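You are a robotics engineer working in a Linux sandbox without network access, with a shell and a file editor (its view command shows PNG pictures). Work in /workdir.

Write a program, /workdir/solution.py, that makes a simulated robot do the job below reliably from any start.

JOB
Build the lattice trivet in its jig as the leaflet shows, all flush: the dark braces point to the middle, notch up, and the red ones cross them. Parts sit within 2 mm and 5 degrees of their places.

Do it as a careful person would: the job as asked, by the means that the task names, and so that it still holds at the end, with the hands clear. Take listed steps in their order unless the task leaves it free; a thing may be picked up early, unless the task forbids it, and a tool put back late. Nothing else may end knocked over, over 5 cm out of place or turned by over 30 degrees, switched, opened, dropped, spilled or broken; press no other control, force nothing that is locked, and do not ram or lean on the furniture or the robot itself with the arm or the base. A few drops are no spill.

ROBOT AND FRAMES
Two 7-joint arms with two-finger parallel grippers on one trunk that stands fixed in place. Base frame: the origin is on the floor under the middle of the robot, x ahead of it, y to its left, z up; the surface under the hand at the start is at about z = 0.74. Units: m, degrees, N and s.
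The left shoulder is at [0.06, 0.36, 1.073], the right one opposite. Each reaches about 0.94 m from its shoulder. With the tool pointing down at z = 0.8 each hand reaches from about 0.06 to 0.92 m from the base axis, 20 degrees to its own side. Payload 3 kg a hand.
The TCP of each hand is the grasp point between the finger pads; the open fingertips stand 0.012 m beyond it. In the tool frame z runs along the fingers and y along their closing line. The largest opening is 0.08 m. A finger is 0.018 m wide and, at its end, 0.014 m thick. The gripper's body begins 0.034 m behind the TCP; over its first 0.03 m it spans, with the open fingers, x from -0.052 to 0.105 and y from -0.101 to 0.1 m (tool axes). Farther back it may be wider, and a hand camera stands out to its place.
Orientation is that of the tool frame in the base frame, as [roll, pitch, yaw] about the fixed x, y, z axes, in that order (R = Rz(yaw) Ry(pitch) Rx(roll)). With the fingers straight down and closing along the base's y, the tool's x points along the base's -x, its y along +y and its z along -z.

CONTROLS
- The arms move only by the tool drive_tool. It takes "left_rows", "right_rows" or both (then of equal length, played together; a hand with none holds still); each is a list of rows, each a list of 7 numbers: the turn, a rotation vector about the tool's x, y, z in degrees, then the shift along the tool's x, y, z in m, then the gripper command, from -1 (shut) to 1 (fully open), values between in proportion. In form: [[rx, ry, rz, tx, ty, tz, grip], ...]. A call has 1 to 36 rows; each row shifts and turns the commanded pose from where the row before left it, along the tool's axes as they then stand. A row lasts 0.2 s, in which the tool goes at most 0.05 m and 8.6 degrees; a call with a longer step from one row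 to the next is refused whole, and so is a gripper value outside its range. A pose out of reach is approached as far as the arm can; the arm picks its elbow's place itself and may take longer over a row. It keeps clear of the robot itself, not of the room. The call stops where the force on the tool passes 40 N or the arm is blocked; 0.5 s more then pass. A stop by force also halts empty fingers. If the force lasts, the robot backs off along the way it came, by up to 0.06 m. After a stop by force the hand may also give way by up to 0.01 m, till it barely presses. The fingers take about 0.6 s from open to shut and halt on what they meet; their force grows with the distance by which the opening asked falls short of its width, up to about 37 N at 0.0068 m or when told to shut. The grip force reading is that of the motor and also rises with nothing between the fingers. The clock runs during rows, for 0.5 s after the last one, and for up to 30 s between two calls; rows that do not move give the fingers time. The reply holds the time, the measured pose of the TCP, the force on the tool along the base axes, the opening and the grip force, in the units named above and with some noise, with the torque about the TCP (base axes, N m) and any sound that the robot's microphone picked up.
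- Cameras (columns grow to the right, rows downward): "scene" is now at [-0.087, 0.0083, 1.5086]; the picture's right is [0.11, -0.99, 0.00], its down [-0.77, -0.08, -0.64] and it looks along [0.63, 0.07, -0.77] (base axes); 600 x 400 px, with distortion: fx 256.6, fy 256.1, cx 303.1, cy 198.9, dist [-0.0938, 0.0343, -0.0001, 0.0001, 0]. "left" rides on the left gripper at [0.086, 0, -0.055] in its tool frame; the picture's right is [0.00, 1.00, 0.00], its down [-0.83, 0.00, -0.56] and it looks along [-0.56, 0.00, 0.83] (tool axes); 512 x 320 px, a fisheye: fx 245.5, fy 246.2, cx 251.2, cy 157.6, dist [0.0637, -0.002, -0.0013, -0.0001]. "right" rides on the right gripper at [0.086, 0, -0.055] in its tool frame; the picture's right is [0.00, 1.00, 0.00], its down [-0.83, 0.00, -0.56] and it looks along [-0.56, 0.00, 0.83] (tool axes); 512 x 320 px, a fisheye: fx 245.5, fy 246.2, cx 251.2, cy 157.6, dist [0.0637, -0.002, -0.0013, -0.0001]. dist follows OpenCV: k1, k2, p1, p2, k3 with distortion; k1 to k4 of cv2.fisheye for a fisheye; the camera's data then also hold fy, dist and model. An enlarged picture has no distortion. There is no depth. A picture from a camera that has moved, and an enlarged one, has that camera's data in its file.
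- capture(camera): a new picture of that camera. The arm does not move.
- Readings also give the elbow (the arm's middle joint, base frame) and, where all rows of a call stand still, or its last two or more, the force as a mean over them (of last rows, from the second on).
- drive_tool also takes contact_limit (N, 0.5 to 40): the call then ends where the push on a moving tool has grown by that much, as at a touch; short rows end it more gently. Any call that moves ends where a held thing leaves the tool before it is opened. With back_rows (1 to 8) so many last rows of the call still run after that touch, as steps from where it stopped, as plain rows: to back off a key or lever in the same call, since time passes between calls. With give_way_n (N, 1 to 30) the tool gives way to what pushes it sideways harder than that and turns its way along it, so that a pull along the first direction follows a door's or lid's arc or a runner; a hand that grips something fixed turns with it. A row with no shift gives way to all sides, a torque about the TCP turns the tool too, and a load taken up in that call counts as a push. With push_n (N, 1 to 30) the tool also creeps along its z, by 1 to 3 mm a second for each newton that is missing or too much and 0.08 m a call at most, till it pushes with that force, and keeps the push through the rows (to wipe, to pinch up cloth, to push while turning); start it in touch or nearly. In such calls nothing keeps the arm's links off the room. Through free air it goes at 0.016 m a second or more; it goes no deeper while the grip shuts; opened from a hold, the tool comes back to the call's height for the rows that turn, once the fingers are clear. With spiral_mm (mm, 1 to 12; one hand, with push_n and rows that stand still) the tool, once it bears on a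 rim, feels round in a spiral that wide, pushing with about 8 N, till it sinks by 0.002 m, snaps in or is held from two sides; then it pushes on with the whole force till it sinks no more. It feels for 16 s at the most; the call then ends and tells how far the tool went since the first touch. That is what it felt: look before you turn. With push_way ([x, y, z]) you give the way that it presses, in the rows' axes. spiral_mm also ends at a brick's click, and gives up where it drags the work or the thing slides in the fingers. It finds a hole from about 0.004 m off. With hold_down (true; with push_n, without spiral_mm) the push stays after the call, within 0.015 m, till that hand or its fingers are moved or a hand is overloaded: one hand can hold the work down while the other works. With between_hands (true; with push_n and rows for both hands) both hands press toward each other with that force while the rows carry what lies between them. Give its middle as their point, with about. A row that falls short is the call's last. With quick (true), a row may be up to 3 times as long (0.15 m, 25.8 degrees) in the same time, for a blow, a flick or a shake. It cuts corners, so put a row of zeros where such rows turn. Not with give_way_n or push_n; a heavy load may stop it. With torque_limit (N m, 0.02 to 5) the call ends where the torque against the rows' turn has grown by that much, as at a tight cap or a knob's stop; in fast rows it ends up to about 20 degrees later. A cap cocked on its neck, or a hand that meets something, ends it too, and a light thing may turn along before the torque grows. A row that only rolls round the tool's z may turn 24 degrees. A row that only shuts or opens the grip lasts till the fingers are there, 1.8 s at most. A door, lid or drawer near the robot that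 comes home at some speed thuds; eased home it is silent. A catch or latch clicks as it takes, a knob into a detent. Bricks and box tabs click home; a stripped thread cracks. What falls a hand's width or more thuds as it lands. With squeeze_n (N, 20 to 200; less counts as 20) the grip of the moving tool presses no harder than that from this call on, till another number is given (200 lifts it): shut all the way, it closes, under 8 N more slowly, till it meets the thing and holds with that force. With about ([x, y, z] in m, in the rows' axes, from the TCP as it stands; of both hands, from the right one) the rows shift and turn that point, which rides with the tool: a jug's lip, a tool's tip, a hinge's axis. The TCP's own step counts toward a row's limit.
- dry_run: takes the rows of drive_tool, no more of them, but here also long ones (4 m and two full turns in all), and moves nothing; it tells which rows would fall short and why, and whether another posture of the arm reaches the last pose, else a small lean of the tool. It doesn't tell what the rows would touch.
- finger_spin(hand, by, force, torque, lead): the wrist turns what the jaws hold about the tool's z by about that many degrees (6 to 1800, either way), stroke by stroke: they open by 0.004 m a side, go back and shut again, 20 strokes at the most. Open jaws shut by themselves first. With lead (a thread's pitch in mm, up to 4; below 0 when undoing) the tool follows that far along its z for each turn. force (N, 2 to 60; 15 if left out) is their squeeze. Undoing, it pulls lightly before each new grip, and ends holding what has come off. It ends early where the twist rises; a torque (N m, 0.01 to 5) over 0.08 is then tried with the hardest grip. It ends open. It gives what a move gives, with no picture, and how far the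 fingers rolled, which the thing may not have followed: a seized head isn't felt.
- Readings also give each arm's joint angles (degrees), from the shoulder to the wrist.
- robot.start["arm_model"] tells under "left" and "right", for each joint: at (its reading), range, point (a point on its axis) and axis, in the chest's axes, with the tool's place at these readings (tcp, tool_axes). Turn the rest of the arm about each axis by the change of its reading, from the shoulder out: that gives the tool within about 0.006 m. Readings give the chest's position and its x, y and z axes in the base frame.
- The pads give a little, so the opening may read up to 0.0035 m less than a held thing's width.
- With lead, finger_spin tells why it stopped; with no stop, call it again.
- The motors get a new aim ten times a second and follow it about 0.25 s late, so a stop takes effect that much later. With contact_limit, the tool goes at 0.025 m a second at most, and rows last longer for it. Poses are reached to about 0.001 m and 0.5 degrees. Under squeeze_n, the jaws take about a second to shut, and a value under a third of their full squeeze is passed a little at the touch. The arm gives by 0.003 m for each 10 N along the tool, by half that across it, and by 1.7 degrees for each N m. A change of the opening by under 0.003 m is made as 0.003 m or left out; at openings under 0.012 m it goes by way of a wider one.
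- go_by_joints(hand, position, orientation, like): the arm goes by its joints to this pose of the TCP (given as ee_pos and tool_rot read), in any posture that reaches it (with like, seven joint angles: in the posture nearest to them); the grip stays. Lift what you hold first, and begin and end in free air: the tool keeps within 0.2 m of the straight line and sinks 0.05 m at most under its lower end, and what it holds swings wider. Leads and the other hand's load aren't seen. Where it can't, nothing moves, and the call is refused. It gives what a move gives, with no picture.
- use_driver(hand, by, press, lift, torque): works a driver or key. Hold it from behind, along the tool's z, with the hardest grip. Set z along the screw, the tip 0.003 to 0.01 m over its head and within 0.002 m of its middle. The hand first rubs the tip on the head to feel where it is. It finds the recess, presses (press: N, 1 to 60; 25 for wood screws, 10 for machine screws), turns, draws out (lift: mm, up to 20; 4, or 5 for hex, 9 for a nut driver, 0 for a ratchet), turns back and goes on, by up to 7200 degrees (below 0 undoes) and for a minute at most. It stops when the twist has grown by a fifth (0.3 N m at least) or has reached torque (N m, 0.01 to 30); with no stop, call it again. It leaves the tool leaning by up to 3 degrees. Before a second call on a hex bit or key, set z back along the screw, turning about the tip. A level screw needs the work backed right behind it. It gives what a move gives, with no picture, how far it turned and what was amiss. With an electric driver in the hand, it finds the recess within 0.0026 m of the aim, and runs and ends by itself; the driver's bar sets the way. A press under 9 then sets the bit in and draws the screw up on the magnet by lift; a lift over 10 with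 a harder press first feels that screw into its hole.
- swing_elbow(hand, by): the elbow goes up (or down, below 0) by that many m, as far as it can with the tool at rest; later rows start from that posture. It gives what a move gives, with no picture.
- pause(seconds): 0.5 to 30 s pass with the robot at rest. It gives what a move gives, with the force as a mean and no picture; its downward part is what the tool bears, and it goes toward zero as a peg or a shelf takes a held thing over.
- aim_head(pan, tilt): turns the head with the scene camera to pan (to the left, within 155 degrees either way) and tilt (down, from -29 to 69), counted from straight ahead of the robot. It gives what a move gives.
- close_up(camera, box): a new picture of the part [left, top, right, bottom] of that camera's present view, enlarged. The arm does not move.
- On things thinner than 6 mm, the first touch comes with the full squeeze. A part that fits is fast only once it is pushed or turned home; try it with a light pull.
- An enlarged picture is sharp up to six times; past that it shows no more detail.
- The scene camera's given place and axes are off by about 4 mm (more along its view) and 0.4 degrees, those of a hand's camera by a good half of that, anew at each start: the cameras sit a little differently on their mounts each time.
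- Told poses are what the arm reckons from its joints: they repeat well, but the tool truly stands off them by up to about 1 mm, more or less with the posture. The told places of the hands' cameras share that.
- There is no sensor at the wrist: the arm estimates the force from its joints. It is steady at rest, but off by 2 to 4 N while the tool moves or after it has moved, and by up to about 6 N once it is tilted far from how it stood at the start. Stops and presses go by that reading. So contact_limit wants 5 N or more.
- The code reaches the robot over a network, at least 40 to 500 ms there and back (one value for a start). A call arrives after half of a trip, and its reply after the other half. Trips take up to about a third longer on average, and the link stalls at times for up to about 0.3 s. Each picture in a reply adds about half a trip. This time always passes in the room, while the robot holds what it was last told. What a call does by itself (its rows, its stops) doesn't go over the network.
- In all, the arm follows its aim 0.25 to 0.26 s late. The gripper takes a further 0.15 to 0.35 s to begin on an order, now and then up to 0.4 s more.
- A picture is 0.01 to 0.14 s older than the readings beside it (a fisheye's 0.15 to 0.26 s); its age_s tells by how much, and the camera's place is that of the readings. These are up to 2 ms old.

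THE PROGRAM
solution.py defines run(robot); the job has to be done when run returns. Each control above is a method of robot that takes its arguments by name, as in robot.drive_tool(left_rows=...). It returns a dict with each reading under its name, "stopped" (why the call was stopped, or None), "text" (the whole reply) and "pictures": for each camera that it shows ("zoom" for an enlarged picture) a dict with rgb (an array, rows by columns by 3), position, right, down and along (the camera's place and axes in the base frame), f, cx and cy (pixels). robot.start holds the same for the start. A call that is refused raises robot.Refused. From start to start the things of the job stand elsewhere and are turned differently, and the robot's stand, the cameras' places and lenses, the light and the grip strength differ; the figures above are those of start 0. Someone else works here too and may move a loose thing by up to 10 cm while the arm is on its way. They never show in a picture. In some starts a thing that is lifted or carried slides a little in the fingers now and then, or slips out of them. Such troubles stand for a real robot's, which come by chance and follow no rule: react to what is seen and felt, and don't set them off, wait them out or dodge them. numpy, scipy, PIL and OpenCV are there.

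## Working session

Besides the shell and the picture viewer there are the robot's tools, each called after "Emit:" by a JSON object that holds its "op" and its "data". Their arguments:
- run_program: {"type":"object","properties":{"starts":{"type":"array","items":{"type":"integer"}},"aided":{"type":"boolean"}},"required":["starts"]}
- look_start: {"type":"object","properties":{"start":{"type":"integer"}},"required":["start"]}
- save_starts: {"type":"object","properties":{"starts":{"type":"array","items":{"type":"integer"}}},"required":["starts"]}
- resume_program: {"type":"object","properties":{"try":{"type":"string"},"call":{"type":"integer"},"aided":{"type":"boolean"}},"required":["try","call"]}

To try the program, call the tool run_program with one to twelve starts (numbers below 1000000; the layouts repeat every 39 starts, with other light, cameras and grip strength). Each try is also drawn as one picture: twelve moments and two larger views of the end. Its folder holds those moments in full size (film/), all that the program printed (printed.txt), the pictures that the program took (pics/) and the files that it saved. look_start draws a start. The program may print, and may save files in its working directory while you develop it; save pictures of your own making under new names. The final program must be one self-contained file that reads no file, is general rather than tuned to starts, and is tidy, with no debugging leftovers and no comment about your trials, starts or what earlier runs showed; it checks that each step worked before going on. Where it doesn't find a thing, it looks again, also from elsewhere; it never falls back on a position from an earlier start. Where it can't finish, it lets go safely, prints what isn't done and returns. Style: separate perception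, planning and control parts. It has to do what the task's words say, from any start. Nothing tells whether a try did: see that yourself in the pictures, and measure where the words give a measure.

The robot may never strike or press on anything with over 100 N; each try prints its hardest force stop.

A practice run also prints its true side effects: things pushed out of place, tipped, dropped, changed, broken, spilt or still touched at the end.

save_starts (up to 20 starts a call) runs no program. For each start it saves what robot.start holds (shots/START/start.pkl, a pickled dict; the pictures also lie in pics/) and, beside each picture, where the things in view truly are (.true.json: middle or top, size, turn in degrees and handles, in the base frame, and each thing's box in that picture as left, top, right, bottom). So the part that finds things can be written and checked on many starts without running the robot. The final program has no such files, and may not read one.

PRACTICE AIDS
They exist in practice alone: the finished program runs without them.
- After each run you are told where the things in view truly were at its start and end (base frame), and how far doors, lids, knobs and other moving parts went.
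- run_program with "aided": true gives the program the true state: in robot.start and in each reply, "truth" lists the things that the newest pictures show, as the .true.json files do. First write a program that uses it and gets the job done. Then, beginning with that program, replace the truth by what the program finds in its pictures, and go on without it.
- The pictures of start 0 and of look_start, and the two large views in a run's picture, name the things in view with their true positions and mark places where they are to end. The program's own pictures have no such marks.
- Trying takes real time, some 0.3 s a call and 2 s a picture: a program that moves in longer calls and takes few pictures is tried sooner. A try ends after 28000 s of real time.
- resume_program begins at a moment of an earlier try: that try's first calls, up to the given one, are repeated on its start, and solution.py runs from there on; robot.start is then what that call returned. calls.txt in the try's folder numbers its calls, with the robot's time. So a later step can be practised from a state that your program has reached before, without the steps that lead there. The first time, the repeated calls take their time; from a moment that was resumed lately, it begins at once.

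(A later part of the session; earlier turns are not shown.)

```bash
cd /workdir && cat src/c_finding.py
```

```text
# ------------------------------------------------------------------------------------------------
# Perception: finding things on the table
# ------------------------------------------------------------------------------------------------

class Overhead:
    """A picture redrawn from above, as if all that it shows lay at one height."""

    def __init__(self, view, origin, half_size, cell):
        self.view, self.origin, self.cell = view, origin, cell
        self.points = grid(span(half_size[0], cell), span(half_size[1], cell), 0)
        self.shape = len(span(half_size[0], cell)), len(span(half_size[1], cell))
        self.pixels = view.project(apply(origin, self.points))
        self.known = self.shown = view.shows(self.pixels).reshape(self.shape)
        tones = lookup(view.tones(0.7), self.pixels).reshape(*self.shape, 3)
        self.tones = tones - self._table_tone(tones)

    def _table_tone(self, tones):
        """The tone of the bare table at each cell; light and lens tint it unevenly."""
        grey = self.known & (norm(tones[..., 1:], axis=2) < 0.6)
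        table = np.median(tones[grey], axis=0) if grey.any() else np.zeros(3)
        for tolerance in (0.3, 0.2):
            bare = (self.known & (norm(tones - table, axis=2) < tolerance)).astype(np.float32)[..., None]
            sums = cv2.blur(np.dstack([tones * bare, bare]), (round(0.15 / self.cell),) * 2)
            table = (sums[..., :3] + 0.02 * table) / (sums[..., 3:] + 0.02)
        return table

    def hide(self, bodies, material):
        """Leaves out the cells that show one of these bodies, unless something of the material covers it."""
        covers = {}
        for body in bodies:
            for own, corners in zip(body.solid.materials, body.solid.corners):
                outline = cv2.convexHull(self.view.project(apply(body.pose, corners)).round().astype(np.int32))
                cv2.fillConvexPoly(covers.setdefault(own, np.zeros(self.view.rgb.shape[:2], np.uint8)), outline, 1)
        self.known = self.shown.copy()
        for own, cover in covers.items():
            free = lookup(cv2.dilate(cover, np.ones((3, 3))), self.pixels).reshape(self.shape) == 0
            if own not in (None, "paper"):
                free |= self.unlikeness(material) < self.unlikeness(own) - 0.05
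            self.known &= free

    def unlikeness(self, material):
        return norm((self.tones - TONES[material] - (SIDE_SHADE / 3, 0, 0)) * (0.7, 1, 1), axis=2)

    def likeness(self, material):
        """From 0 to 1, how much each cell has the colour of a material."""
        light, hue = self.tones[..., 0], self.tones[..., 1:]
        if material == "paper":
            alike = np.clip(light / 0.3, 0, 1) * np.exp(-(norm(hue, axis=2) / 0.35) ** 2)
        else:
            own = TONES[material]
            amount = hue @ own[1:] / (own[1:] @ own[1:])
            stray = norm(hue - amount[..., None] * own[1:], axis=2)
            alike = np.clip(2 * amount - 0.3, 0, 1) * np.exp(-(stray / (0.15 + 0.3 * norm(hue, axis=2))) ** 2)
            alike *= np.clip(2.5 - 3 * np.abs(light - own[0] - SIDE_SHADE / 3), 0, 1)
        return (alike * self.known).astype(np.float32)

    def match(self, patches, yaws):
        """The best score and yaw at each cell for a pattern of (material, weight, middle, size) patches."""
        layers = {material: self.likeness(material) for material in {patch[0] for patch in patches}}
        steps = span(max(norm(np.abs(middle) + np.divide(size, 2)) for _, _, middle, size in patches), self.cell)
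        offsets = grid(steps, steps, 0)
        best, best_yaw = np.full(self.shape, -np.inf), np.zeros(self.shape)
        for yaw in yaws:
            local, kernels = apply(turn(yaw=-yaw), offsets)[:, :2], dict.fromkeys(layers, 0)
            for material, weight, middle, size in patches:
                inside = np.clip((np.divide(size, 2) - np.abs(local - middle)) / self.cell + 0.5, 0, 1).prod(1)
                kernels[material] += weight * inside.reshape(len(steps), -1) / inside.sum()
            score = sum(cv2.filter2D(layers[material], -1, kernel, borderType=cv2.BORDER_CONSTANT)
                        for material, kernel in kernels.items())
            best_yaw[score > best] = yaw
            best = np.maximum(best, score)
        return best.ravel(), best_yaw.ravel()

    def pose_at(self, index, yaw):
        return self.origin @ shift(*self.points[index]) @ turn(yaw=yaw)


def stitch(pictures):
    """One picture out of enlarged tiles that a camera took without moving."""
    focal = np.mean([picture["f"] for picture in pictures])
    corners = np.vstack([(np.array([(0, 0), picture["rgb"].shape[1::-1]]) - [picture["cx"], picture["cy"]])
                         * focal / picture["f"] for picture in pictures])
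    centre, size = -corners.min(0), np.ptp(corners, axis=0).astype(int)
    total = np.zeros((size[1], size[0], 4), np.float32)
    for picture in pictures:
        rows, columns = picture["rgb"].shape[:2]
        feather = np.outer(np.bartlett(rows), np.bartlett(columns))[..., None] ** 2
        zoom = focal / picture["f"]
        warp = np.c_[np.eye(2) * zoom, centre - zoom * np.array([picture["cx"], picture["cy"]])]
        total += cv2.warpAffine(np.dstack([picture["rgb"] * feather, feather]), warp, tuple(size))
    rgb = np.where(total[..., 3:] > 0, total[..., :3] / np.maximum(total[..., 3:], 1e-20), 90)
    return dict(pictures[0], rgb=rgb, f=focal, cx=centre[0], cy=centre[1])


def level(across, yaw, height=0.0, tilt=0.0):
    """The doubt about a thing that stands on a level surface."""
    return across, across, height, tilt, tilt, yaw


def find_jig(view, table_height):
    overhead = Overhead(view, shift(0.65, 0, table_height + BASE_HEIGHT * MM), (0.35, 0.5), 4 * MM)
    patches = [("blue", 0.5, (0, 0), (0.24, 0.2))] + [("rail", 0.25, (0, y), (0.24, 0.024)) for y in (-0.116, 0.116)]
    score, yaw = overhead.match(patches, span(90, 3))
    jig = Frame(overhead.pose_at(score.argmax(), yaw[score.argmax()]), solid=JIG)
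    search(view, jig, [jig], jig, nudges(span(8, 2), span(8, 2), yaw=span(3, 1)), blur=3)
    fit([view], [jig], [jig], {jig: level(5, 2, height=3)}, reaches=(8, 5, 3))
    return jig if score.max() > 0.5 and support(view, jig, [jig]) > 0.4 else None


def find_table_edge(view, table, yaw):
    """How far from its origin, in that direction, the wooden band round the table lies."""
    overhead = Overhead(view, table @ turn(yaw=yaw) @ shift(0.5), (0.3, 0.5), 3 * MM)
    warmth = overhead.tones[..., 1:] @ TONES["rail"][1:] * overhead.known
    ridge = np.percentile(warmth - ndimage.median_filter(warmth, (13, 1)), 62, axis=1)
    return 0.5 + span(0.3, overhead.cell)[(ridge > 0.6 * ridge.max()).argmax()]


def find_leaflet(view, table, jig):
    """The leaflet, found by its lower edge behind the jig."""
    overhead = Overhead(view, table @ shift(0.17), (0.13, 0.45), 3 * MM)
    patches = [("paper", 1, (0.012, 0), (0.024, 0.42)), ("paper", -1, (-0.008, 0), (0.016, 0.42))]
    patches += [("paper", -0.25, (0.012, y), (0.024, 0.02)) for y in (-0.225, 0.225)]
    score, yaw = overhead.match(patches, span(20, 2))
    leaflet = Frame(overhead.pose_at(score.argmax(), yaw[score.argmax()]), solid=LEAFLET)
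    search(view, leaflet, [jig, leaflet], leaflet, nudges(span(8, 1), span(16, 1), yaw=span(2, 0.5)))
    fit([view], [leaflet], [jig, leaflet], {leaflet: level(4, 1)})
    return leaflet if score.max() > 0.4 else None


class Part(Frame):
    """A bar or a brace, with the support that it last had. It is inspected once a hand camera has seen it."""

    def __init__(self, kind, local, parent=None):
        super().__init__(local, parent, kind.solid)
        self.kind, self.support, self.inspected = kind, 1.0, False
        self.spine = grid(span(kind.length / 2 - 2 * MM, 4 * MM), 0, 0)

    @property
    def stance(self):
        """How far it is rolled about its length: NOTCH_UP, NOTCH_DOWN or, on a side, 90 or 270."""
        return round(np.degrees(np.arctan2(self.pose[2, 1], self.pose[2, 2])) / 90) % 4 * 90

    @property
    def spot(self):
        """The frame under its middle, on what it rests on."""
        return self.pose @ inv(resting(self.kind, self.stance))

    def gaps(self, other):
        """How far each point of its spine lies outside another body."""
        return other.solid.distance(apply(inv(other.pose) @ self.pose, self.spine))


def standing_height(kind, stance):
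    return HEIGHT * MM * abs(np.cos(np.radians(stance))) + kind.width * abs(np.sin(np.radians(stance)))


def resting(kind, stance):
    """The pose of a part above the spot that it rests on."""
    return shift(z=standing_height(kind, stance) / 2) @ turn(roll=stance)


def upright_stance(view, part):
    """The stance of a part that stands upright, going by whether its top is broken by notches."""
    contrasts = []
    for notch in part.kind.notches:
        points = apply(part.spot @ shift(notch), grid((-12, 12, -2, 0, 2), 0, HEIGHT) * MM)
        if view.sees(points).all():
            tones = lookup(view.tones(1), view.project(points)) * (1, 0.5, 0.5)
            contrasts.append(norm(tones[2:] - tones[:2].mean(0), axis=1).max())
    if not contrasts:
        return part.stance
    return NOTCH_UP if np.median(contrasts) > 0.2 else NOTCH_DOWN


def around(spot, kind, slack=10):
    """Spots that keep a part's ends within about slack mm of where they are on this one, which comes first.

    A slope is easily misjudged from above, so the opposite one is included.
    """
    swing = np.degrees(slack * MM / kind.length)
    spots = spot @ nudges(span(slack, slack / 6), span(slack, slack / 8), yaw=span(swing, swing / 4))
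    spots, slope = np.roll(spots, -(len(spots) // 2), axis=0), np.degrees(np.arcsin(spot[2, 0]))
    return np.vstack([spots, spots @ turn(pitch=2 * slope)]) if abs(slope) > 3 else spots


def on_top(spots, kind, bodies):
    """Spots on the table, raised and tilted as a part over each of them would lie on the bodies."""
    middle, heights = 150, np.zeros((300, 300), np.float32)
    pieces = [apply(inv(spots[0]) @ body.pose, corners) / MM for body in bodies for corners in body.solid.corners]
    for corners in sorted(pieces, key=lambda corners: corners[:, 2].max()):
        outline = cv2.convexHull((corners[:, :2] + middle).round().astype(np.int32))
        cv2.fillConvexPoly(heights, outline, corners[:, 2].max())
    along = span(kind.length / 2 - 3 * MM, 3 * MM)
    under = lookup(heights, apply(inv(spots[0]) @ spots, grid(along, 0, 0))[..., :2] / MM + middle)
    # It comes to rest at the slope that brings its middle lowest.
    slopes = span(0.04, MM) / kind.length
    lowest = (under[:, None] - np.outer(slopes, along / MM).astype(np.float32)).max(2)
    best = (lowest + np.abs(slopes)).argmin(1)
    steps = np.zeros((len(spots), 6))
    steps[:, 2], steps[:, 4] = lowest[np.arange(len(spots)), best], -np.degrees(np.arctan(slopes[best]))
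    return spots @ twist(steps)


def streaks(overhead, kind):
    """Spots, the best first, where a streak of a part's colour and length lies."""
    colour, length = kind.colour, kind.length
    patches = [(colour, 1, (0, 0), (length, 0.008))]
    patches += [(colour, -0.2, (0, side * 0.017), (length, 0.006)) for side in (1, -1)]
    patches += [(colour, -0.1, (side * (length / 2 + 0.014), 0), (0.012, 0.008)) for side in (1, -1)]
    score, yaw = overhead.match(patches, np.arange(-90, 90, 0.45 / length))
    while score.max() > 0.25:
        best = score.argmax()
        yield overhead.pose_at(best, yaw[best])
        near = apply(turn(yaw=-yaw[best]), overhead.points - overhead.points[best])
        score[(np.abs(near[:, 0]) < 0.85 * length) & (np.abs(near[:, 1]) < 0.014)] = 0


ARM_DOUBT, HEAD_DOUBT = (0.7, 0.7, 0.7, 0.15, 0.15, 0.15), (6, 6, 8, 0.4, 0.4, 0.4)
CLEARLY_SEEN, SEEN, GONE = 0.75, 0.55, 0.3


class Scene:
    """What is known of the table and the things on it."""

    def __init__(self, jig):
        self.jig = jig
        self.lattice = Frame(np.eye(4), jig)
        self.leaflet = self.wall = self.middle = self.half_size = None
        self.loose, self.built, self.failed_poses = [], {}, []
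        self.awaited = None

    @property
    def table(self):
        return self.jig.pose @ shift(z=-BASE_HEIGHT * MM)

    def parts(self, without=None):
        return [part for part in [*self.built.values(), *self.loose] if part is not without]

    def bodies(self, without=None):
        return [self.jig, self.leaflet] + self.parts(without)

    def missing(self, kind):
        return kind.count - sum(part.kind is kind for part in self.parts())

    def is_stray(self, part):
        """Whether a part lies on or against something, and not flat on the table."""
        corners = grid(part.spine[[0, -1], 0], (-0.02, 0.02), 0)
        return apply(inv(self.table) @ part.spot, corners)[:, 2].max() > 3 * MM

    def find_table(self, view):
        far, left, near, right = (find_table_edge(view, self.table, yaw) for yaw in (0, 90, 180, 270))
        self.wall = Frame(self.table @ shift(far), solid=WALL)
        self.middle = self.table @ shift((far - near) / 2, (left - right) / 2)
        self.half_size = np.array([far + near, left + right]) / 2 - 0.02

    def is_over_table(self, points, margin=0.0):
        return (np.abs(apply(inv(self.middle), points)[..., :2]) < self.half_size - margin).all((-1, -2))

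    def align(self, view, frame, doubt):
        """Corrects a frame that the camera rides on by the jig, as far as that is in view."""
        fit([view], [self.jig], self.bodies(), {frame: doubt}, reaches=(8, 5, 3))

    def misfit(self, part, without=None):
        """How much it speaks against a part's pose that it lies inside the other things, or floats over them."""
        core = grid(span(part.kind.length / 2, MM), 0, (-5 * MM, 5 * MM))
        core = apply(part.pose, core[part.solid.distance(core) < -1.5 * MM])
        gaps = [body.solid.distance(apply(inv(body.pose), core)) for body in self.bodies(without)]
        gaps = np.min(gaps + [core[:, 2] - self.table[2, 3]], axis=0)
        return 3 * np.mean(gaps < 0) + 0.03 * np.clip(gaps.min() / MM - 5, 0, 10)

    def fits(self, view, kind, spots, posture, without, odds=0.0):
        """Parts fitted near the spots, starting from a posture over them, each with its merit."""
        blur = max(1.5, round(0.8 * MM * view.focal / norm(spots[0][:3, 3] - view.camera.pose[:3, 3])))
        foot = Frame(spots[0])
        part = Part(kind, posture, foot)
        bodies = self.bodies(without) + [part]
        search(view, part, bodies, foot, inv(spots[0]) @ spots, blur)
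        if self.is_stray(part):
            search(view, part, bodies, foot, nudges(span(kind.length / MM / 6, 1.5), span(1, 0.5)), blur)
        for free, doubt in enumerate((level(2, 2, height=0.5), (2, 2, 4, 15, 3, 2))):
            fit([view], [part], bodies, {foot: doubt}, reaches=(2 * blur + 2 * free, 2 * blur, 2))
            seen = Part(kind, part.pose)
            seen.support, detail = Outline(view, part, bodies).agreement()
            yield seen.support + detail / 25 + odds - 0.1 * free - self.misfit(seen, without), seen
            if not self.is_stray(part):
                return

    def settle(self, view, kind, spots, likely, without=None):
        """The part, near one of the spots and in any stance, that suits the picture best."""
        def ranked():
            return [seen for merit, seen in sorted(tries, key=lambda each: -each[0] - 0.08 * (each[1].stance in likely))]

        tries = []
        for stance in (NOTCH_UP, NOTCH_DOWN, 90, 270):
            tries += self.fits(view, kind, spots, resting(kind, stance), without)
        # On other things a part may also hang by its notches, or lean.
        best = ranked()[0]
        if view.is_close and self.is_stray(best):
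            spots = around(best.spot, kind, slack=5)
            tries += self.fits(view, kind, spots, lifted(resting(kind, NOTCH_DOWN), -NOTCH_DEPTH * MM), without, 0.05)
            for stance in range(45, 360, 90):
                tries += self.fits(view, kind, spots, resting(kind, stance), without, -0.1)
        best = ranked()[0]
        stance = best.stance if best.stance % 180 else upright_stance(view, best)
        return next((seen for seen in ranked() if seen.stance == stance), best)

    def guesses(self, overhead, kind, suspects):
        """Sets of spots to try for a part: along the streaks of its colour, and over the suspects."""
        overhead.hide(self.bodies() + overhead.view.blockers, kind.colour)
        for spot in itertools.islice(streaks(overhead, kind), self.missing(kind) + 3):
            spot[2, 3] = self.table[2, 3]
            yield on_top(around(spot, kind), kind, [self.jig] + self.parts())
        for suspect in suspects:
            if suspect.kind is kind and self.missing(kind):
                tilt = np.degrees(HEIGHT * MM / kind.length)
                yield suspect.spot @ nudges((0, -2, 2), z=np.arange(0, 18, 2), pitch=np.r_[0:6, -5:0] * tilt / 5)

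    def is_plausible(self, view, part):
        """Whether a newly seen part lies over the table and in sight, and neither in nor right before another."""
        def hides(other):
            return view.covers(other, [part]) < 0.3 * view.covers(other)

        return (self.is_over_table(apply(part.pose, part.spine)) and view.covers(part, self.loose) > 0.55
                and self.misfit(part) < 0.75 and not any(map(hides, self.parts())))

    def credit(self, part):
        """How far to believe in a part; the edges of the lattice easily mimic a stray one."""
        return part.support + 0.2 * part.inspected - 0.4 * self.is_stray(part)

    def find_loose_parts(self, view, middle, half_size, inspecting=False):
        """Looks anew for the loose parts that a view shows round a point of the table, the clearest first."""
        overhead = Overhead(view, middle @ shift(z=12 * MM), half_size, 2 * MM)
        trusted = [part for part in self.loose if part.inspected and not inspecting]
        suspects = list(filter(None, [*filter(self.is_stray, self.loose), self.awaited]))
        self.loose = [part for part in self.loose if view.covers(part) < 0.9]
        for needed, kind in itertools.product((CLEARLY_SEEN, SEEN), KINDS):
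            for spots in self.guesses(overhead, kind, suspects):
                part = self.settle(view, kind, spots, kind.stances)
                if part.support > needed and self.is_plausible(view, part):
                    part.inspected = inspecting
                    same = [old for old in trusted if old.kind is kind and part.gaps(old).max() < 4 * MM]
                    self.loose.append(same[0] if same else part)
                if self.missing(kind) < 0:
                    alike = [each for each in self.loose if each.kind is kind]
                    self.loose.remove(min(alike, key=self.credit))

    def check_built(self, view):
        """Forgets the built parts that a view shows to be gone, and names those that seem to stand proud."""
        proud = []
        for name, part in list(self.built.items()):
            seat, ends = part.local, apply(part.pose, part.spine[[0, -1]])
            fit([view], [part], self.bodies(), {part: (0.5, 0.3, 2, 0.5, 0.15 / part.kind.length, 0.2)})
            if support(view, part, self.bodies()) < GONE and view.covers(part, self.loose) > 0.4:
                del self.built[name]
            elif (apply(part.pose, part.spine[[0, -1]]) - ends)[:, 2].max() > 1.5 * MM:
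                proud.append(name)
            part.local = seat
        return proud

    def measure_hold(self, view, tool, load):
        """The held part's pose in the tool and its support; the same fit corrects the tool and the lattice."""
        grip = Frame(np.eye(4), tool)
        held = Part(load.kind, load.local, grip)
        bodies = self.bodies() + [held]
        steady, slid = (0.7, 0.3, 0.35, 0.5, 0.35, 0.3), (1, 0.3, 1, 0.5, 1, 0.3)
        # Seen end on, a part shows its tilt poorly; so it is taken to have stayed unless it clearly slid.
        fit([view], [held], bodies, {grip: steady})
        stayed = support(view, held, bodies)
        search(view, held, bodies, grip, nudges(x=span(6, 1), z=span(4, 1), pitch=span(8, 1)))
        fit([view], [held], bodies, {grip: slid})
        if support(view, held, bodies) < stayed + 0.08:
            grip.local = np.eye(4)
        near = [part for part in self.built.values() if view.covers(part) > 0]
        seats = [part.local for part in near]
        self.lattice.local = np.eye(4)
        doubts = {tool: ARM_DOUBT, grip: steady, **{part: level(0.25, 0.1) for part in near}}
        if len(self.built) >= len(LINES):
            doubts[self.lattice] = level(0.4, 0.15)
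        fit([view], [held, self.jig] + near, bodies, doubts, reaches=(8, 5, 3, 2))
        share = support(view, held, bodies)
        for part, seat in zip(near, seats):
            part.local = seat
        return grip.local @ load.local, share

    def clearance(self, poses, points, without=None):
        """How near the points (x, y, z, radius), moved by any of the poses, come to anything; 0.02 m at most."""
        moved = apply(np.reshape(poses, (-1, 4, 4)), points[:, :3]).reshape(-1, 3)
        radii = np.resize(points[:, 3], len(moved))
        least = min(0.02, (moved[:, 2] - radii).min() - self.table[2, 3])
        # The leaflet's slope is known only roughly, so it gets a wider berth in front.
        for body in self.bodies(without) + [self.wall, Frame(shift(-3.5 * MM), self.leaflet, LEAFLET)]:
            local = apply(inv(body.pose), moved)
            near = ((local > body.solid.low - 0.025) & (local < body.solid.high + 0.025)).all(1)
            least = (body.solid.distance(local[near]) - radii[near]).min(initial=least)
        return least
```

```bash
cd /workdir && cat src/d_planning.py
```

```text
# ------------------------------------------------------------------------------------------------
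# Planning
# ------------------------------------------------------------------------------------------------

# A place is where a part belongs, in the jig's frame. Lowered into it, the part first meets something when
# it is entry above its seat. Its way in is a list of steps for the end that goes first: how far toward that
# end and how high over the entry (mm), and how steeply it dips. That end is pushed against its stop, which
# leaves all the play to the other. The upper bars go in level, guided by their notches.
Place = namedtuple("Place", "name kind stance pose entry way")
INTO_SLOTS = ((-1.5, 3, 1.6), (-1.5, 0, 1.6), (-1.5, -3.5, 1.6),
              (1.4, -3.5, 1.6), (1.4, -3.5, 1.6), (1.4, -4, 0.8), (1.4, -4.5, 0))
INTO_NOTCHES = ((0, 3, 0),)
INTO_CORNERS = ((-1.5, 3, 4), (-1.5, 0.3, 4), (-1.5, -2.3, 4),
                (0.9, -2.3, 4), (0.9, -2.3, 4), (0.9, -2.4, 2), (0.9, -2.5, 0), (0, -4.5, 0))


def leaflet_steps():
    """The sixteen places, in the order of the leaflet."""
    def place(name, kind, stance, x, y, yaw, entry, way):
        pose = shift(x * MM, y * MM) @ turn(yaw=yaw) @ resting(kind, stance)
        return Place(name, kind, stance, pose, entry * MM, way)

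    steps = [place(f"lower bar {n}", BAR, NOTCH_UP, x, 0, 90, RAIL_HEIGHT, INTO_SLOTS) for n, x in enumerate(-LINES, 1)]
    steps += [place(f"upper bar {n}", BAR, NOTCH_DOWN, 0, y, 0, HEIGHT, INTO_NOTCHES)
              for n, y in enumerate(LINES[[1, 2, 0, 3]], 1)]
    for kind, stance, slant in ((DARK, NOTCH_UP, 45), (RED, NOTCH_DOWN, -45)):
        steps += [place(f"{kind.name} {n}", kind, stance, x, y, slant * np.sign(x * y), HEIGHT, INTO_CORNERS)
                  for n, (x, y) in enumerate(grid((PITCH, -PITCH), (PITCH, -PITCH)), 1)]
    return steps


SIDES, OTHER = {"right": -1, "left": 1}, {"right": "left", "left": "right"}
ARM_LENGTH, HAND_LENGTH, WRIST_OFFSET, WRIST_RANGE = 0.7194, 0.207, 0.088, (-209, 119)
CARRY_HEIGHT = (BASE_HEIGHT + HEIGHT + 20) * MM
GRIP_DEPTH, RELEASE_PLAY, ENTERED, WIDE_OPEN, STAND_OFF = 8.5 * MM, 6 * MM, 2.5 * MM, 0.08, 0.1


def shoulder(side):
    return np.array([0.06, 0.36 * SIDES[side], 1.073])


def wrist_state(side, poses):
    """For tool poses, the wrist's distance from the shoulder and the angle of its last joint."""
    tool_x, tool_z = poses[..., :3, 0], poses[..., :3, 2]
    flange = poses[..., :3, 3] - HAND_LENGTH * tool_z - shoulder(side)
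    outward = flange - (flange * tool_z).sum(-1, keepdims=True) * tool_z
    outward /= norm(outward, axis=-1, keepdims=True)
    roll = np.degrees(np.arctan2((np.cross(outward, tool_x) * tool_z).sum(-1), -(outward * tool_x).sum(-1)))
    return norm(flange - WRIST_OFFSET * outward, axis=-1), (SIDES[side] * roll + 225) % 360 - 225


def strain(side, poses):
    """A cost for tool poses near the arm's limits; infinite beyond them."""
    stretch, roll = wrist_state(side, poses)
    spare_length = np.minimum(ARM_LENGTH - stretch, stretch - 0.24)
    spare_roll = np.minimum(roll - WRIST_RANGE[0], WRIST_RANGE[1] - roll)
    cost = 4 * np.maximum(1 - spare_length / 0.025, 0) ** 2 + 3 * np.maximum(1 - spare_roll / 20, 0) ** 2
    return np.where((spare_length > 0.002) & (spare_roll > 3), cost, np.inf)


def hand_points(opening):
    """Points (x, y, z, radius) that cover the hand, in the tool frame."""
    y = opening / MM / 2
    half = np.vstack([
        grid(span(9, 4.5), y + np.array([0, 7, 14]), (FINGERTIP, 6, 0, -7), 0),
        grid(span(10, 10), y + 20, -18, 1), grid(span(10, 10), y + 26, -27, 1),
        grid(span(18, 9), np.linspace(0, 94, 12), -40, 6), grid(span(14, 7), 97, (-44, -52, -65, -80, -95), 7),
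        grid((-19, 19), 100, -36, 2),
        grid((-22, 22), np.linspace(0, 94, 10), (-55, -70), 7), grid((-28, 28), np.linspace(0, 90, 8), -95, 8),
        grid((-49, -40), (0, 13), (-40, -52, -64, -76), 6), grid((78, 88, 95), (0, 11), (-47, -58), 6),
        grid(102, (0, 11), (-58, -70), 6), grid(span(60, 30), (0, 30, 60), -125, 20)])
    return np.vstack([half, half * [1, -1, 1, 1]]) * MM


def load_points(kind, hold):
    """Points (x, y, z, radius) that cover a part in the hand."""
    spine = apply(hold, grid(span(kind.length / 2 - 4 * MM, 8 * MM), 0, (-5 * MM, 5 * MM)))
    return np.c_[spine, np.full(len(spine), 6 * MM)]


def sweep(side, start, goal):
    """Tool poses a row apart from start to goal, in an arc about the shoulder that the wrist can follow.

    The tool tilts the shortest way while it spins; swinging its tilt round would turn the wrist over.
    """
    ends = []
    for pose in (start, goal):
        x, y, z = pose[:3, 3] - shoulder(side)
        bearing = np.degrees(np.arctan2(y, x))
        tilt = np.degrees(np.cross(pose[:3, 2], (0, 0, 1)) / np.sinc(np.arccos(min(-pose[2, 2], 1)) / np.pi))
        spin = heading(twist([0, 0, 0, *-tilt]) @ pose)
        expected = bearing + 180 + SIDES[side] * wrist_state(side, pose)[1]
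        ends.append(np.r_[np.hypot(x, y), z, bearing, tilt[:2], spin + 360 * round((expected - spin) / 360)])
    change = ends[1] - ends[0]
    length = norm([*change[:2], np.radians(change[2]) * max(ends[0][0], ends[1][0])])
    count = int(1.6 * max(length / 0.048, np.abs(change[3:]).sum() / 8.4)) + 1
    shares = (1 - np.cos(np.linspace(0, np.pi, count + 1)[1:])) / 2
    return np.array([shift(*shoulder(side) + apply(turn(yaw=bearing), (radius, 0, z)))
                     @ twist((0, 0, 0, *tilt, 0)) @ turn(180, 0, spin)
                     for radius, z, bearing, *tilt, spin in ends[0] + shares[:, None] * change])


def heave(side, start):
    """Tool poses that raise the arm about its shoulder to just over level, which asks nothing of the wrist."""
    x, y, z = start[:3, 3] - shoulder(side)
    hinge = shift(*shoulder(side)) @ turn(yaw=np.degrees(np.arctan2(y, x)))
    return hinge @ nudges(pitch=np.linspace(0, np.degrees(np.arctan2(z, np.hypot(x, y))) - 8, 20)) @ inv(hinge) @ start


def route(scene, side, start, goal, points, without=None):
    """Tool poses from start to goal that keep the points clear, or None; it turns well before the leaflet."""
    def drawn_back(pose, limit):
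        return shift(min(limit - pose[0, 3], 0)) @ pose

    front = scene.leaflet.pose[0, 3]
    ways = [[]] + [[drawn_back(start, front - gap), drawn_back(goal, front - gap)] for gap in (0.12, 0.2, 0.3)]
    for way in ways:
        stops = [start] + way + [goal]
        path = np.concatenate([sweep(side, a, b) for a, b in zip(stops, stops[1:])])
        needed = min(0.015, scene.clearance([start, goal], points, without) - MM)
        within_reach = np.isfinite(strain(side, path))
        if within_reach[within_reach.argmax():].all() and scene.clearance(path, points, without) > needed:
            return path
    return None


def grip_pose(top, yaw, offset, lean, depth):
    """The tool over a spot: its camera toward yaw, its fingertips offset that way and depth below top."""
    tip = shift(offset, 0, top - depth + 9 * MM * abs(np.sin(np.radians(lean))))
    return turn(yaw=yaw) @ tip @ turn(pitch=lean) @ turn(roll=180) @ shift(z=-FINGERTIP * MM)


def lifted(pose, height):
    return shift(z=height) @ pose


def aloft(scene, tool, points):
    """The tool pose, raised till all the points pass well over the lattice."""
    lowest = (apply(tool, points[:, :3])[:, 2] - points[:, 3]).min()
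    return lifted(tool, max(scene.table[2, 3] + CARRY_HEIGHT - lowest, 0))


def crowding(clearance):
    return 3 * max(1 - clearance / 0.006, 0) ** 2 if clearance > 0.0005 else np.inf


def ill_luck(scene, tool):
    """A cost for a tool pose over which things have gone wrong more than once."""
    near = [norm((pose - tool)[:2, 3]) < 0.02 and norm(untwist(inv(pose) @ tool)[3:]) < 5 for pose in scene.failed_poses]
    return 3 * max(sum(near) - 1, 0)


def cheapest(options, finish, most=4000):
    """The cheapest option after finish, which is slow, has completed it and added to its cost."""
    best = None
    for option in sorted((option for option in options if np.isfinite(option.cost)), key=lambda each: each.cost)[:most]:
        if best and option.cost >= best.cost - 0.2:
            break
        option = finish(option)
        if np.isfinite(option.cost) and (not best or option.cost < best.cost):
            best = option
    return best


# A carry takes a part with the tool at pick, in the frame of the part's spot, and the fingers opening wide.
# The part then lies at hold in the tool frame and is brought to the pose goal. If the other hand is to take
# it over there, next_hold is where it lies in that hand.
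Carry = namedtuple("Carry", "cost side part pick opening hold goal next_hold", defaults=[None])


def loaded_points(kind, hold):
    return np.vstack([hand_points(held_width(kind, hold)), load_points(kind, hold)])


def held_width(kind, hold):
    return (kind.length, kind.width, HEIGHT * MM)[np.abs(hold[1, :3]).argmax()]


def with_pick(scene, carry):
    """The carry with the opening that leaves most room on the way down, and the cost of that room."""
    part, tool = carry.part, carry.part.spot @ carry.pick
    way_down = [lifted(tool, height) for height in (0, 0.01, 0.025, CARRY_HEIGHT)]
    skew = np.arccos(min(abs(carry.pick[0, :3] @ carry.hold[:3, 0]), 1))
    least = held_width(part.kind, carry.hold) / np.cos(skew) + 0.02 * np.tan(skew)
    cost, opening = min((crowding(scene.clearance(way_down, hand_points(opening))), -opening)
                        for opening in np.minimum(np.add(least, (0.006, 0.01, 0.016)), WIDE_OPEN))
    if skew > 0.1:
        cost += crowding(scene.clearance(lifted(tool, 0.02), load_points(part.kind, carry.hold), without=part))
    return carry._replace(cost=carry.cost + cost + ill_luck(scene, tool), opening=-opening)


def has_route(scene, side, kind, hold, start, goal, without=None):
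    points = loaded_points(kind, hold)
    return route(scene, side, aloft(scene, start, points), aloft(scene, goal, points), points, without) is not None


def release_height(scene, place, tool, without=None):
    """The cost and the height of the best moment to let go, for a tool pose that would seat its part."""
    points = hand_points(place.kind.width + RELEASE_PLAY)
    return min((crowding(scene.clearance(lifted(tool, height), points, without)) + 150 * height, height)
               for height in (0, 0.003, 0.008, 0.01, 0.012) if height < place.entry - ENTERED)


def seat_pose(scene, place, flip, roll):
    """A part's pose in its place, rolled a little about the line where it enters."""
    pivot = place.pose @ turn(roll=-place.stance) @ shift(z=place.entry - HEIGHT * MM / 2)
    return scene.lattice.pose @ pivot @ turn(yaw=flip) @ turn(roll=roll) @ inv(pivot) @ place.pose


def entry_poses(seat, place, end):
    """Poses of a part from just over its place into it, with the given end (1 or -1) first."""
    toe = seat @ turn(roll=-place.stance) @ shift(end * place.kind.length / 2, 0, -HEIGHT * MM / 2)
    return np.array([lifted(toe @ shift(end * x * MM) @ turn(pitch=end * pitch) @ inv(toe) @ seat, place.entry + z * MM)
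                     for x, z, pitch in place.way])


def weaving(tool, pivot, lengthwise, swing):
    """Tool poses that swing about the frame pivot, more and more, while they shift along its x by lengthwise."""
    rows = np.arange(1, 36)
    steps = np.zeros((len(rows), 6))
    steps[:, 0] = lengthwise[0] * np.minimum(rows / 2, 1) + lengthwise[1] * np.sin(2 * np.pi * rows / 5)
    steps[:, 5] = swing * np.minimum(0.5 + rows / 30, 1) * np.sin(2 * np.pi * rows / 11.67)
    return pivot @ twist(steps) @ inv(pivot) @ tool


def plan_placing(scene, parts, place):
    """The best carry that takes one of the parts straight to its place, or None."""
    kind, options = place.kind, []
    offset = PITCH * MM if kind is BAR else 0.0
    rolls = span(9, 3) if place.entry < HEIGHT * MM else (0,)
    for end, lean in grid((0, 180), span(14, 7)):
        pick = grip_pose(HEIGHT * MM, end, offset, lean, GRIP_DEPTH)
        hold = inv(pick) @ resting(kind, place.stance)
        for side, flip, roll in itertools.product(SIDES, (0, 180), rolls):
            goal = seat_pose(scene, place, flip, roll)
            cost = (lean / 10) ** 2 + abs(roll) / 3 + strain(side, goal @ inv(hold))
            options += [Carry(cost + strain(side, part.spot @ pick) + 0.5 * norm(part.pose[:3, 3] - shoulder(side)),
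                              side, part, pick, None, hold, goal) for part in parts if np.isfinite(cost)]

    def finish(carry):
        part, tool = carry.part, carry.goal @ inv(carry.hold)
        carry = with_pick(scene, carry)
        cost = carry.cost + release_height(scene, place, tool, part)[0] + ill_luck(scene, tool)
        if np.isinf(cost) or not has_route(scene, carry.side, kind, carry.hold, part.spot @ carry.pick, tool, part):
            cost = np.inf
        return carry._replace(cost=cost)

    return cheapest(options, finish)


def plan_turning(scene, parts, stance):
    """The best carry that holds one of the parts out to the other hand, or None.

    The hands grip it a quarter turn apart, so the one that takes it can stand it a quarter turn nearer to stance.
    """
    def end_grip(kind, stance, end):
        top = standing_height(kind, stance)
        pick = grip_pose(top, end, PITCH * MM if kind is BAR else 0.022, 20, min(top - 2 * MM, 10 * MM))
        return pick, inv(pick) @ resting(kind, stance)

    options = []
    meetings = shift(0.48, 0, scene.table[2, 3] + 0.14) @ nudges(x=span(60, 30), yaw=np.r_[-30:31:15, 150:211:15])
    for part, end, quarter, side in itertools.product(parts, (0, 180), (90, -90), SIDES):
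        if (part.stance + quarter - stance) % 360 == 180:
            continue
        pick, hold = end_grip(part.kind, part.stance, end)
        next_hold = end_grip(part.kind, (part.stance + quarter) % 360, 180 - end)[1]
        goals = meetings @ turn(roll=part.stance + quarter / 2)
        givers, takers = goals @ inv(hold), goals @ inv(next_hold)
        costs = strain(side, part.spot @ pick) + 5 * np.abs(goals[:, 1, 0]) + 10 * np.abs(goals[:, 0, 3] - 0.48)
        for back in (np.eye(4), shift(z=-STAND_OFF)):
            costs += strain(side, givers @ back) + strain(OTHER[side], takers @ back)
        options += [Carry(cost, side, part, pick, None, hold, goal, next_hold)
                    for cost, goal, giver in zip(costs, goals, givers) if giver[1, 2] * SIDES[side] < 0]

    def finish(carry):
        carry, part = with_pick(scene, carry), carry.part
        passable = np.isfinite(carry.cost) and has_route(
            scene, carry.side, part.kind, carry.hold, part.spot @ carry.pick, carry.goal @ inv(carry.hold), part)
        return carry if passable else carry._replace(cost=np.inf)

    return cheapest(options, finish)


def free_spots(scene, kind):
    """Spots on the table where a part can stand well apart from everything."""
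    spots = scene.middle @ nudges(*(span(half / MM, 50) for half in scene.half_size), yaw=np.arange(0, 360, 30))
    spines = apply(spots, grid(span(kind.length / 2, 0.02), 0, 0.01))
    free = scene.is_over_table(spines, margin=0.07) & (spines[..., 0].max(1) < scene.leaflet.pose[0, 3] - 0.05)
    for body in scene.bodies():
        local = apply(inv(body.pose), spines)
        outside = np.maximum(np.maximum(body.solid.low - local, local - body.solid.high), 0)
        free &= norm(outside, axis=2).min(1) > 0.04
    return spots[free]


def with_spot(scene, carry, start, spots, suits=None):
    """The carry with a goal on one of the spots, near the tool pose start, where the part suits."""
    side, kind, hold = carry.side, carry.part.kind, carry.hold
    goals = spots @ resting(kind, carry.part.stance)
    tools = goals @ inv(hold)
    costs = (strain(side, tools) + 2 * norm(tools[:, :3, 3] - start[:3, 3], axis=1)
             + 8 * np.maximum(np.abs(norm(tools[:, :2, 3] - shoulder(side)[:2], axis=1) - 0.5) - 0.07, 0)
             + 8 * np.maximum(0.38 - tools[:, 0, 3], 0))
    points = hand_points(held_width(kind, hold) + 2 * RELEASE_PLAY)
    for index in np.argsort(costs)[:min(np.isfinite(costs).sum(), 600):5]:
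        if (scene.clearance(lifted(tools[index], 2 * MM), points, carry.part) > MM
                and (not suits or suits(Part(kind, goals[index])))
                and has_route(scene, side, kind, hold, start, tools[index], carry.part)):
            return carry._replace(cost=carry.cost + costs[index], goal=goals[index])
    return carry._replace(cost=np.inf)


def any_grips(part):
    """Carries, still without a goal, that take a part anywhere along it or by its ends.

    A skew grip turns the part as it shuts. With leaning fingers it is apt to tip the part over.
    """
    kind, top, carries = part.kind, standing_height(part.kind, part.stance), []
    offsets = np.r_[span(0.0775, 0.0155), -0.106, 0.106] if kind is BAR else span(0.028, 0.014)
    depths = np.unique(np.minimum(np.array([4.5, 6.5, 9, 12]) * MM, top - 2 * MM))
    skews, leans = span(60, 15), (-44, -36, -24, -12, 0, 12, 22)
    for end, offset, lean, roll, depth in grid((0, 180), offsets, leans, span(20, 10), depths):
        if depth + abs(roll) * 0.35 * MM > top - MM:
            continue
        square = grip_pose(top, end, offset, lean, depth)
        hold = inv(square) @ resting(kind, part.stance)
        point = turn(yaw=end) @ shift(offset, 0, top - depth / 2)
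        leaning = np.degrees(np.arcsin((part.spot @ point)[2, 1]))
        picks = point @ nudges(yaw=skews) @ turn(roll - leaning) @ inv(point) @ square
        shallow = ((depths[-1] - depth) / (4.5 * MM)) ** 2
        costs = (lean / 25) ** 2 + (roll / 12) ** 2 + (skews / 20) ** 2 + (offset / kind.length * 3) ** 2 + shallow
        costs += (skews != 0) * (abs(lean) / 8 + abs(roll) / 5 + shallow) * (part.stance % 180 == 0)
        carries += [(cost, pick, hold) for cost, pick in zip(costs, picks)]
    for yaw, lean in grid((90, 270), leans) if kind.length < WIDE_OPEN else ():
        pick = grip_pose(top, yaw, -9 * MM * np.sin(np.radians(lean)), lean, depths[-1])
        carries.append((2 + (lean / 25) ** 2, pick, inv(pick) @ resting(kind, part.stance)))
    tools = part.spot @ np.array([pick for _, pick, _ in carries])
    return [Carry(cost + extra, side, part, pick, None, hold, None)
            for side in SIDES for (cost, pick, hold), extra in zip(carries, strain(side, tools))]


def plan_fetching(scene, parts, suits=None):
    """The best carry that brings one of the parts, all of one kind, to a free spot where it suits, or None."""
    def finish(carry):
        carry = with_pick(scene, carry)
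        if np.isinf(carry.cost):
            return carry
        return with_spot(scene, carry, carry.part.spot @ carry.pick, spots, suits)

    if not parts:
        return None
    spots = free_spots(scene, parts[0].kind)
    return cheapest([carry for part in parts for carry in any_grips(part)], finish)


Reach = namedtuple("Reach", "cost side tool")


def plan_reaching(scene, starts, tools, costs, points):
    """The best of the tool poses for either hand, given where each one starts, or None."""
    options = [Reach(cost + norm(untwist(inv(start) @ tool)[3:]) / 90 + 5 * norm((tool - start)[:3, 3]), side, tool)
               for side, start in starts.items() for tool, cost in zip(tools, costs + strain(side, tools))]
    return cheapest(options, lambda reach: reach._replace(
        cost=reach.cost + crowding(scene.clearance(reach.tool, points)) + ill_luck(scene, reach.tool)))


def plan_pressing(scene, starts, spot):
    """The best way to put shut fingertips on a spot, or None."""
    ways, points = grid(np.arange(0, 360, 15), span(24, 8)), hand_points(0)
    tools = np.array([spot @ grip_pose(0, yaw, -9 * MM * np.sign(lean), lean, 0) for yaw, lean in ways])
    return plan_reaching(scene, starts, tools, (ways[:, 1] / 8) ** 2, points[points[:, 2] < -0.015])


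def plan_looking(scene, starts, spot):
    """The best way to look down on a spot with a hand camera, or None."""
    ways, sighted = grid(np.arange(0, 360, 30), (0, 10, 20, 30)), shift(-0.082, 0, 0.194)
    tools = np.array([spot @ turn(yaw=yaw) @ turn(180, slant - 34) @ inv(sighted) for yaw, slant in ways])
    return plan_reaching(scene, starts, tools, (ways[:, 1] / 8) ** 2, hand_points(WIDE_OPEN))


Drag = namedtuple("Drag", "cost side part tool step")


def is_handy(scene, part, step):
    """Whether a part, shifted by step, can be gripped squarely and with room to spare."""
    kind, top = part.kind, standing_height(part.kind, part.stance)
    points = hand_points(standing_height(kind, part.stance + 90) + 0.024)
    tools = [shift(*step) @ part.spot @ grip_pose(top, end, offset, lean, top / 2)
             for end, offset, lean in grid((0, 180), span(kind.length / 4, kind.length / 4), (0, -24))]
    return any(min(strain(side, tool) for side in SIDES) < 2 and scene.clearance(tool, points, part) > 2.5 * MM
               for tool in tools)


def ways_out(scene, part):
    """For each direction that has one, the shortest free slide that leaves a part handy."""
    for bearing in heading(part.pose) + np.arange(0, 360, 30):
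        steps = apply(turn(yaw=bearing), grid(np.arange(0, 0.3, 0.005), 0, 0))
        spines = apply(part.pose, part.spine) + steps[:, None]
        room = np.array([body.solid.distance(apply(inv(body.pose), spines)).min(1) for body in scene.bodies(part)])
        free = (room > np.minimum(room[:, :1] - MM, 0.012)).all(0) & scene.is_over_table(spines, margin=0.03)
        steps = steps[np.cumprod(free) > 0][6::4]
        yield from itertools.islice((step for step in steps if is_handy(scene, part, step)), 1)


def plan_dragging(scene, parts):
    """The best way to slide one of the parts into the open with shut fingertips on its top, or None."""
    def finish(drag):
        way = np.array([shift(*share * drag.step) @ drag.tool for share in np.linspace(0, 1, 9)])
        cost = strain(drag.side, way).max() + crowding(scene.clearance(way, hand_points(0), drag.part))
        in_vain = sum(norm((pose - drag.tool)[:2, 3]) < 0.025 for pose in scene.failed_poses)
        return drag._replace(cost=drag.cost + cost + 3 * in_vain)

    options = []
    for part in parts:
        top = standing_height(part.kind, part.stance)
        steps = list(ways_out(scene, part)) if part.inspected and not is_handy(scene, part, (0, 0, 0)) else []
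        for step, (yaw, lean, aside) in itertools.product(steps, grid(range(0, 360, 30), span(36, 12), span(12, 6))):
            tool = part.spot @ grip_pose(top, yaw, -9 * MM * np.sign(lean), lean, 0) @ shift(y=aside * MM)
            cost = 20 * norm(step) + (lean / 20) ** 2 + (aside / 12) ** 2
            options += [Drag(cost + strain(side, tool), side, part, tool, step) for side in SIDES]
    return cheapest(options, finish)
```

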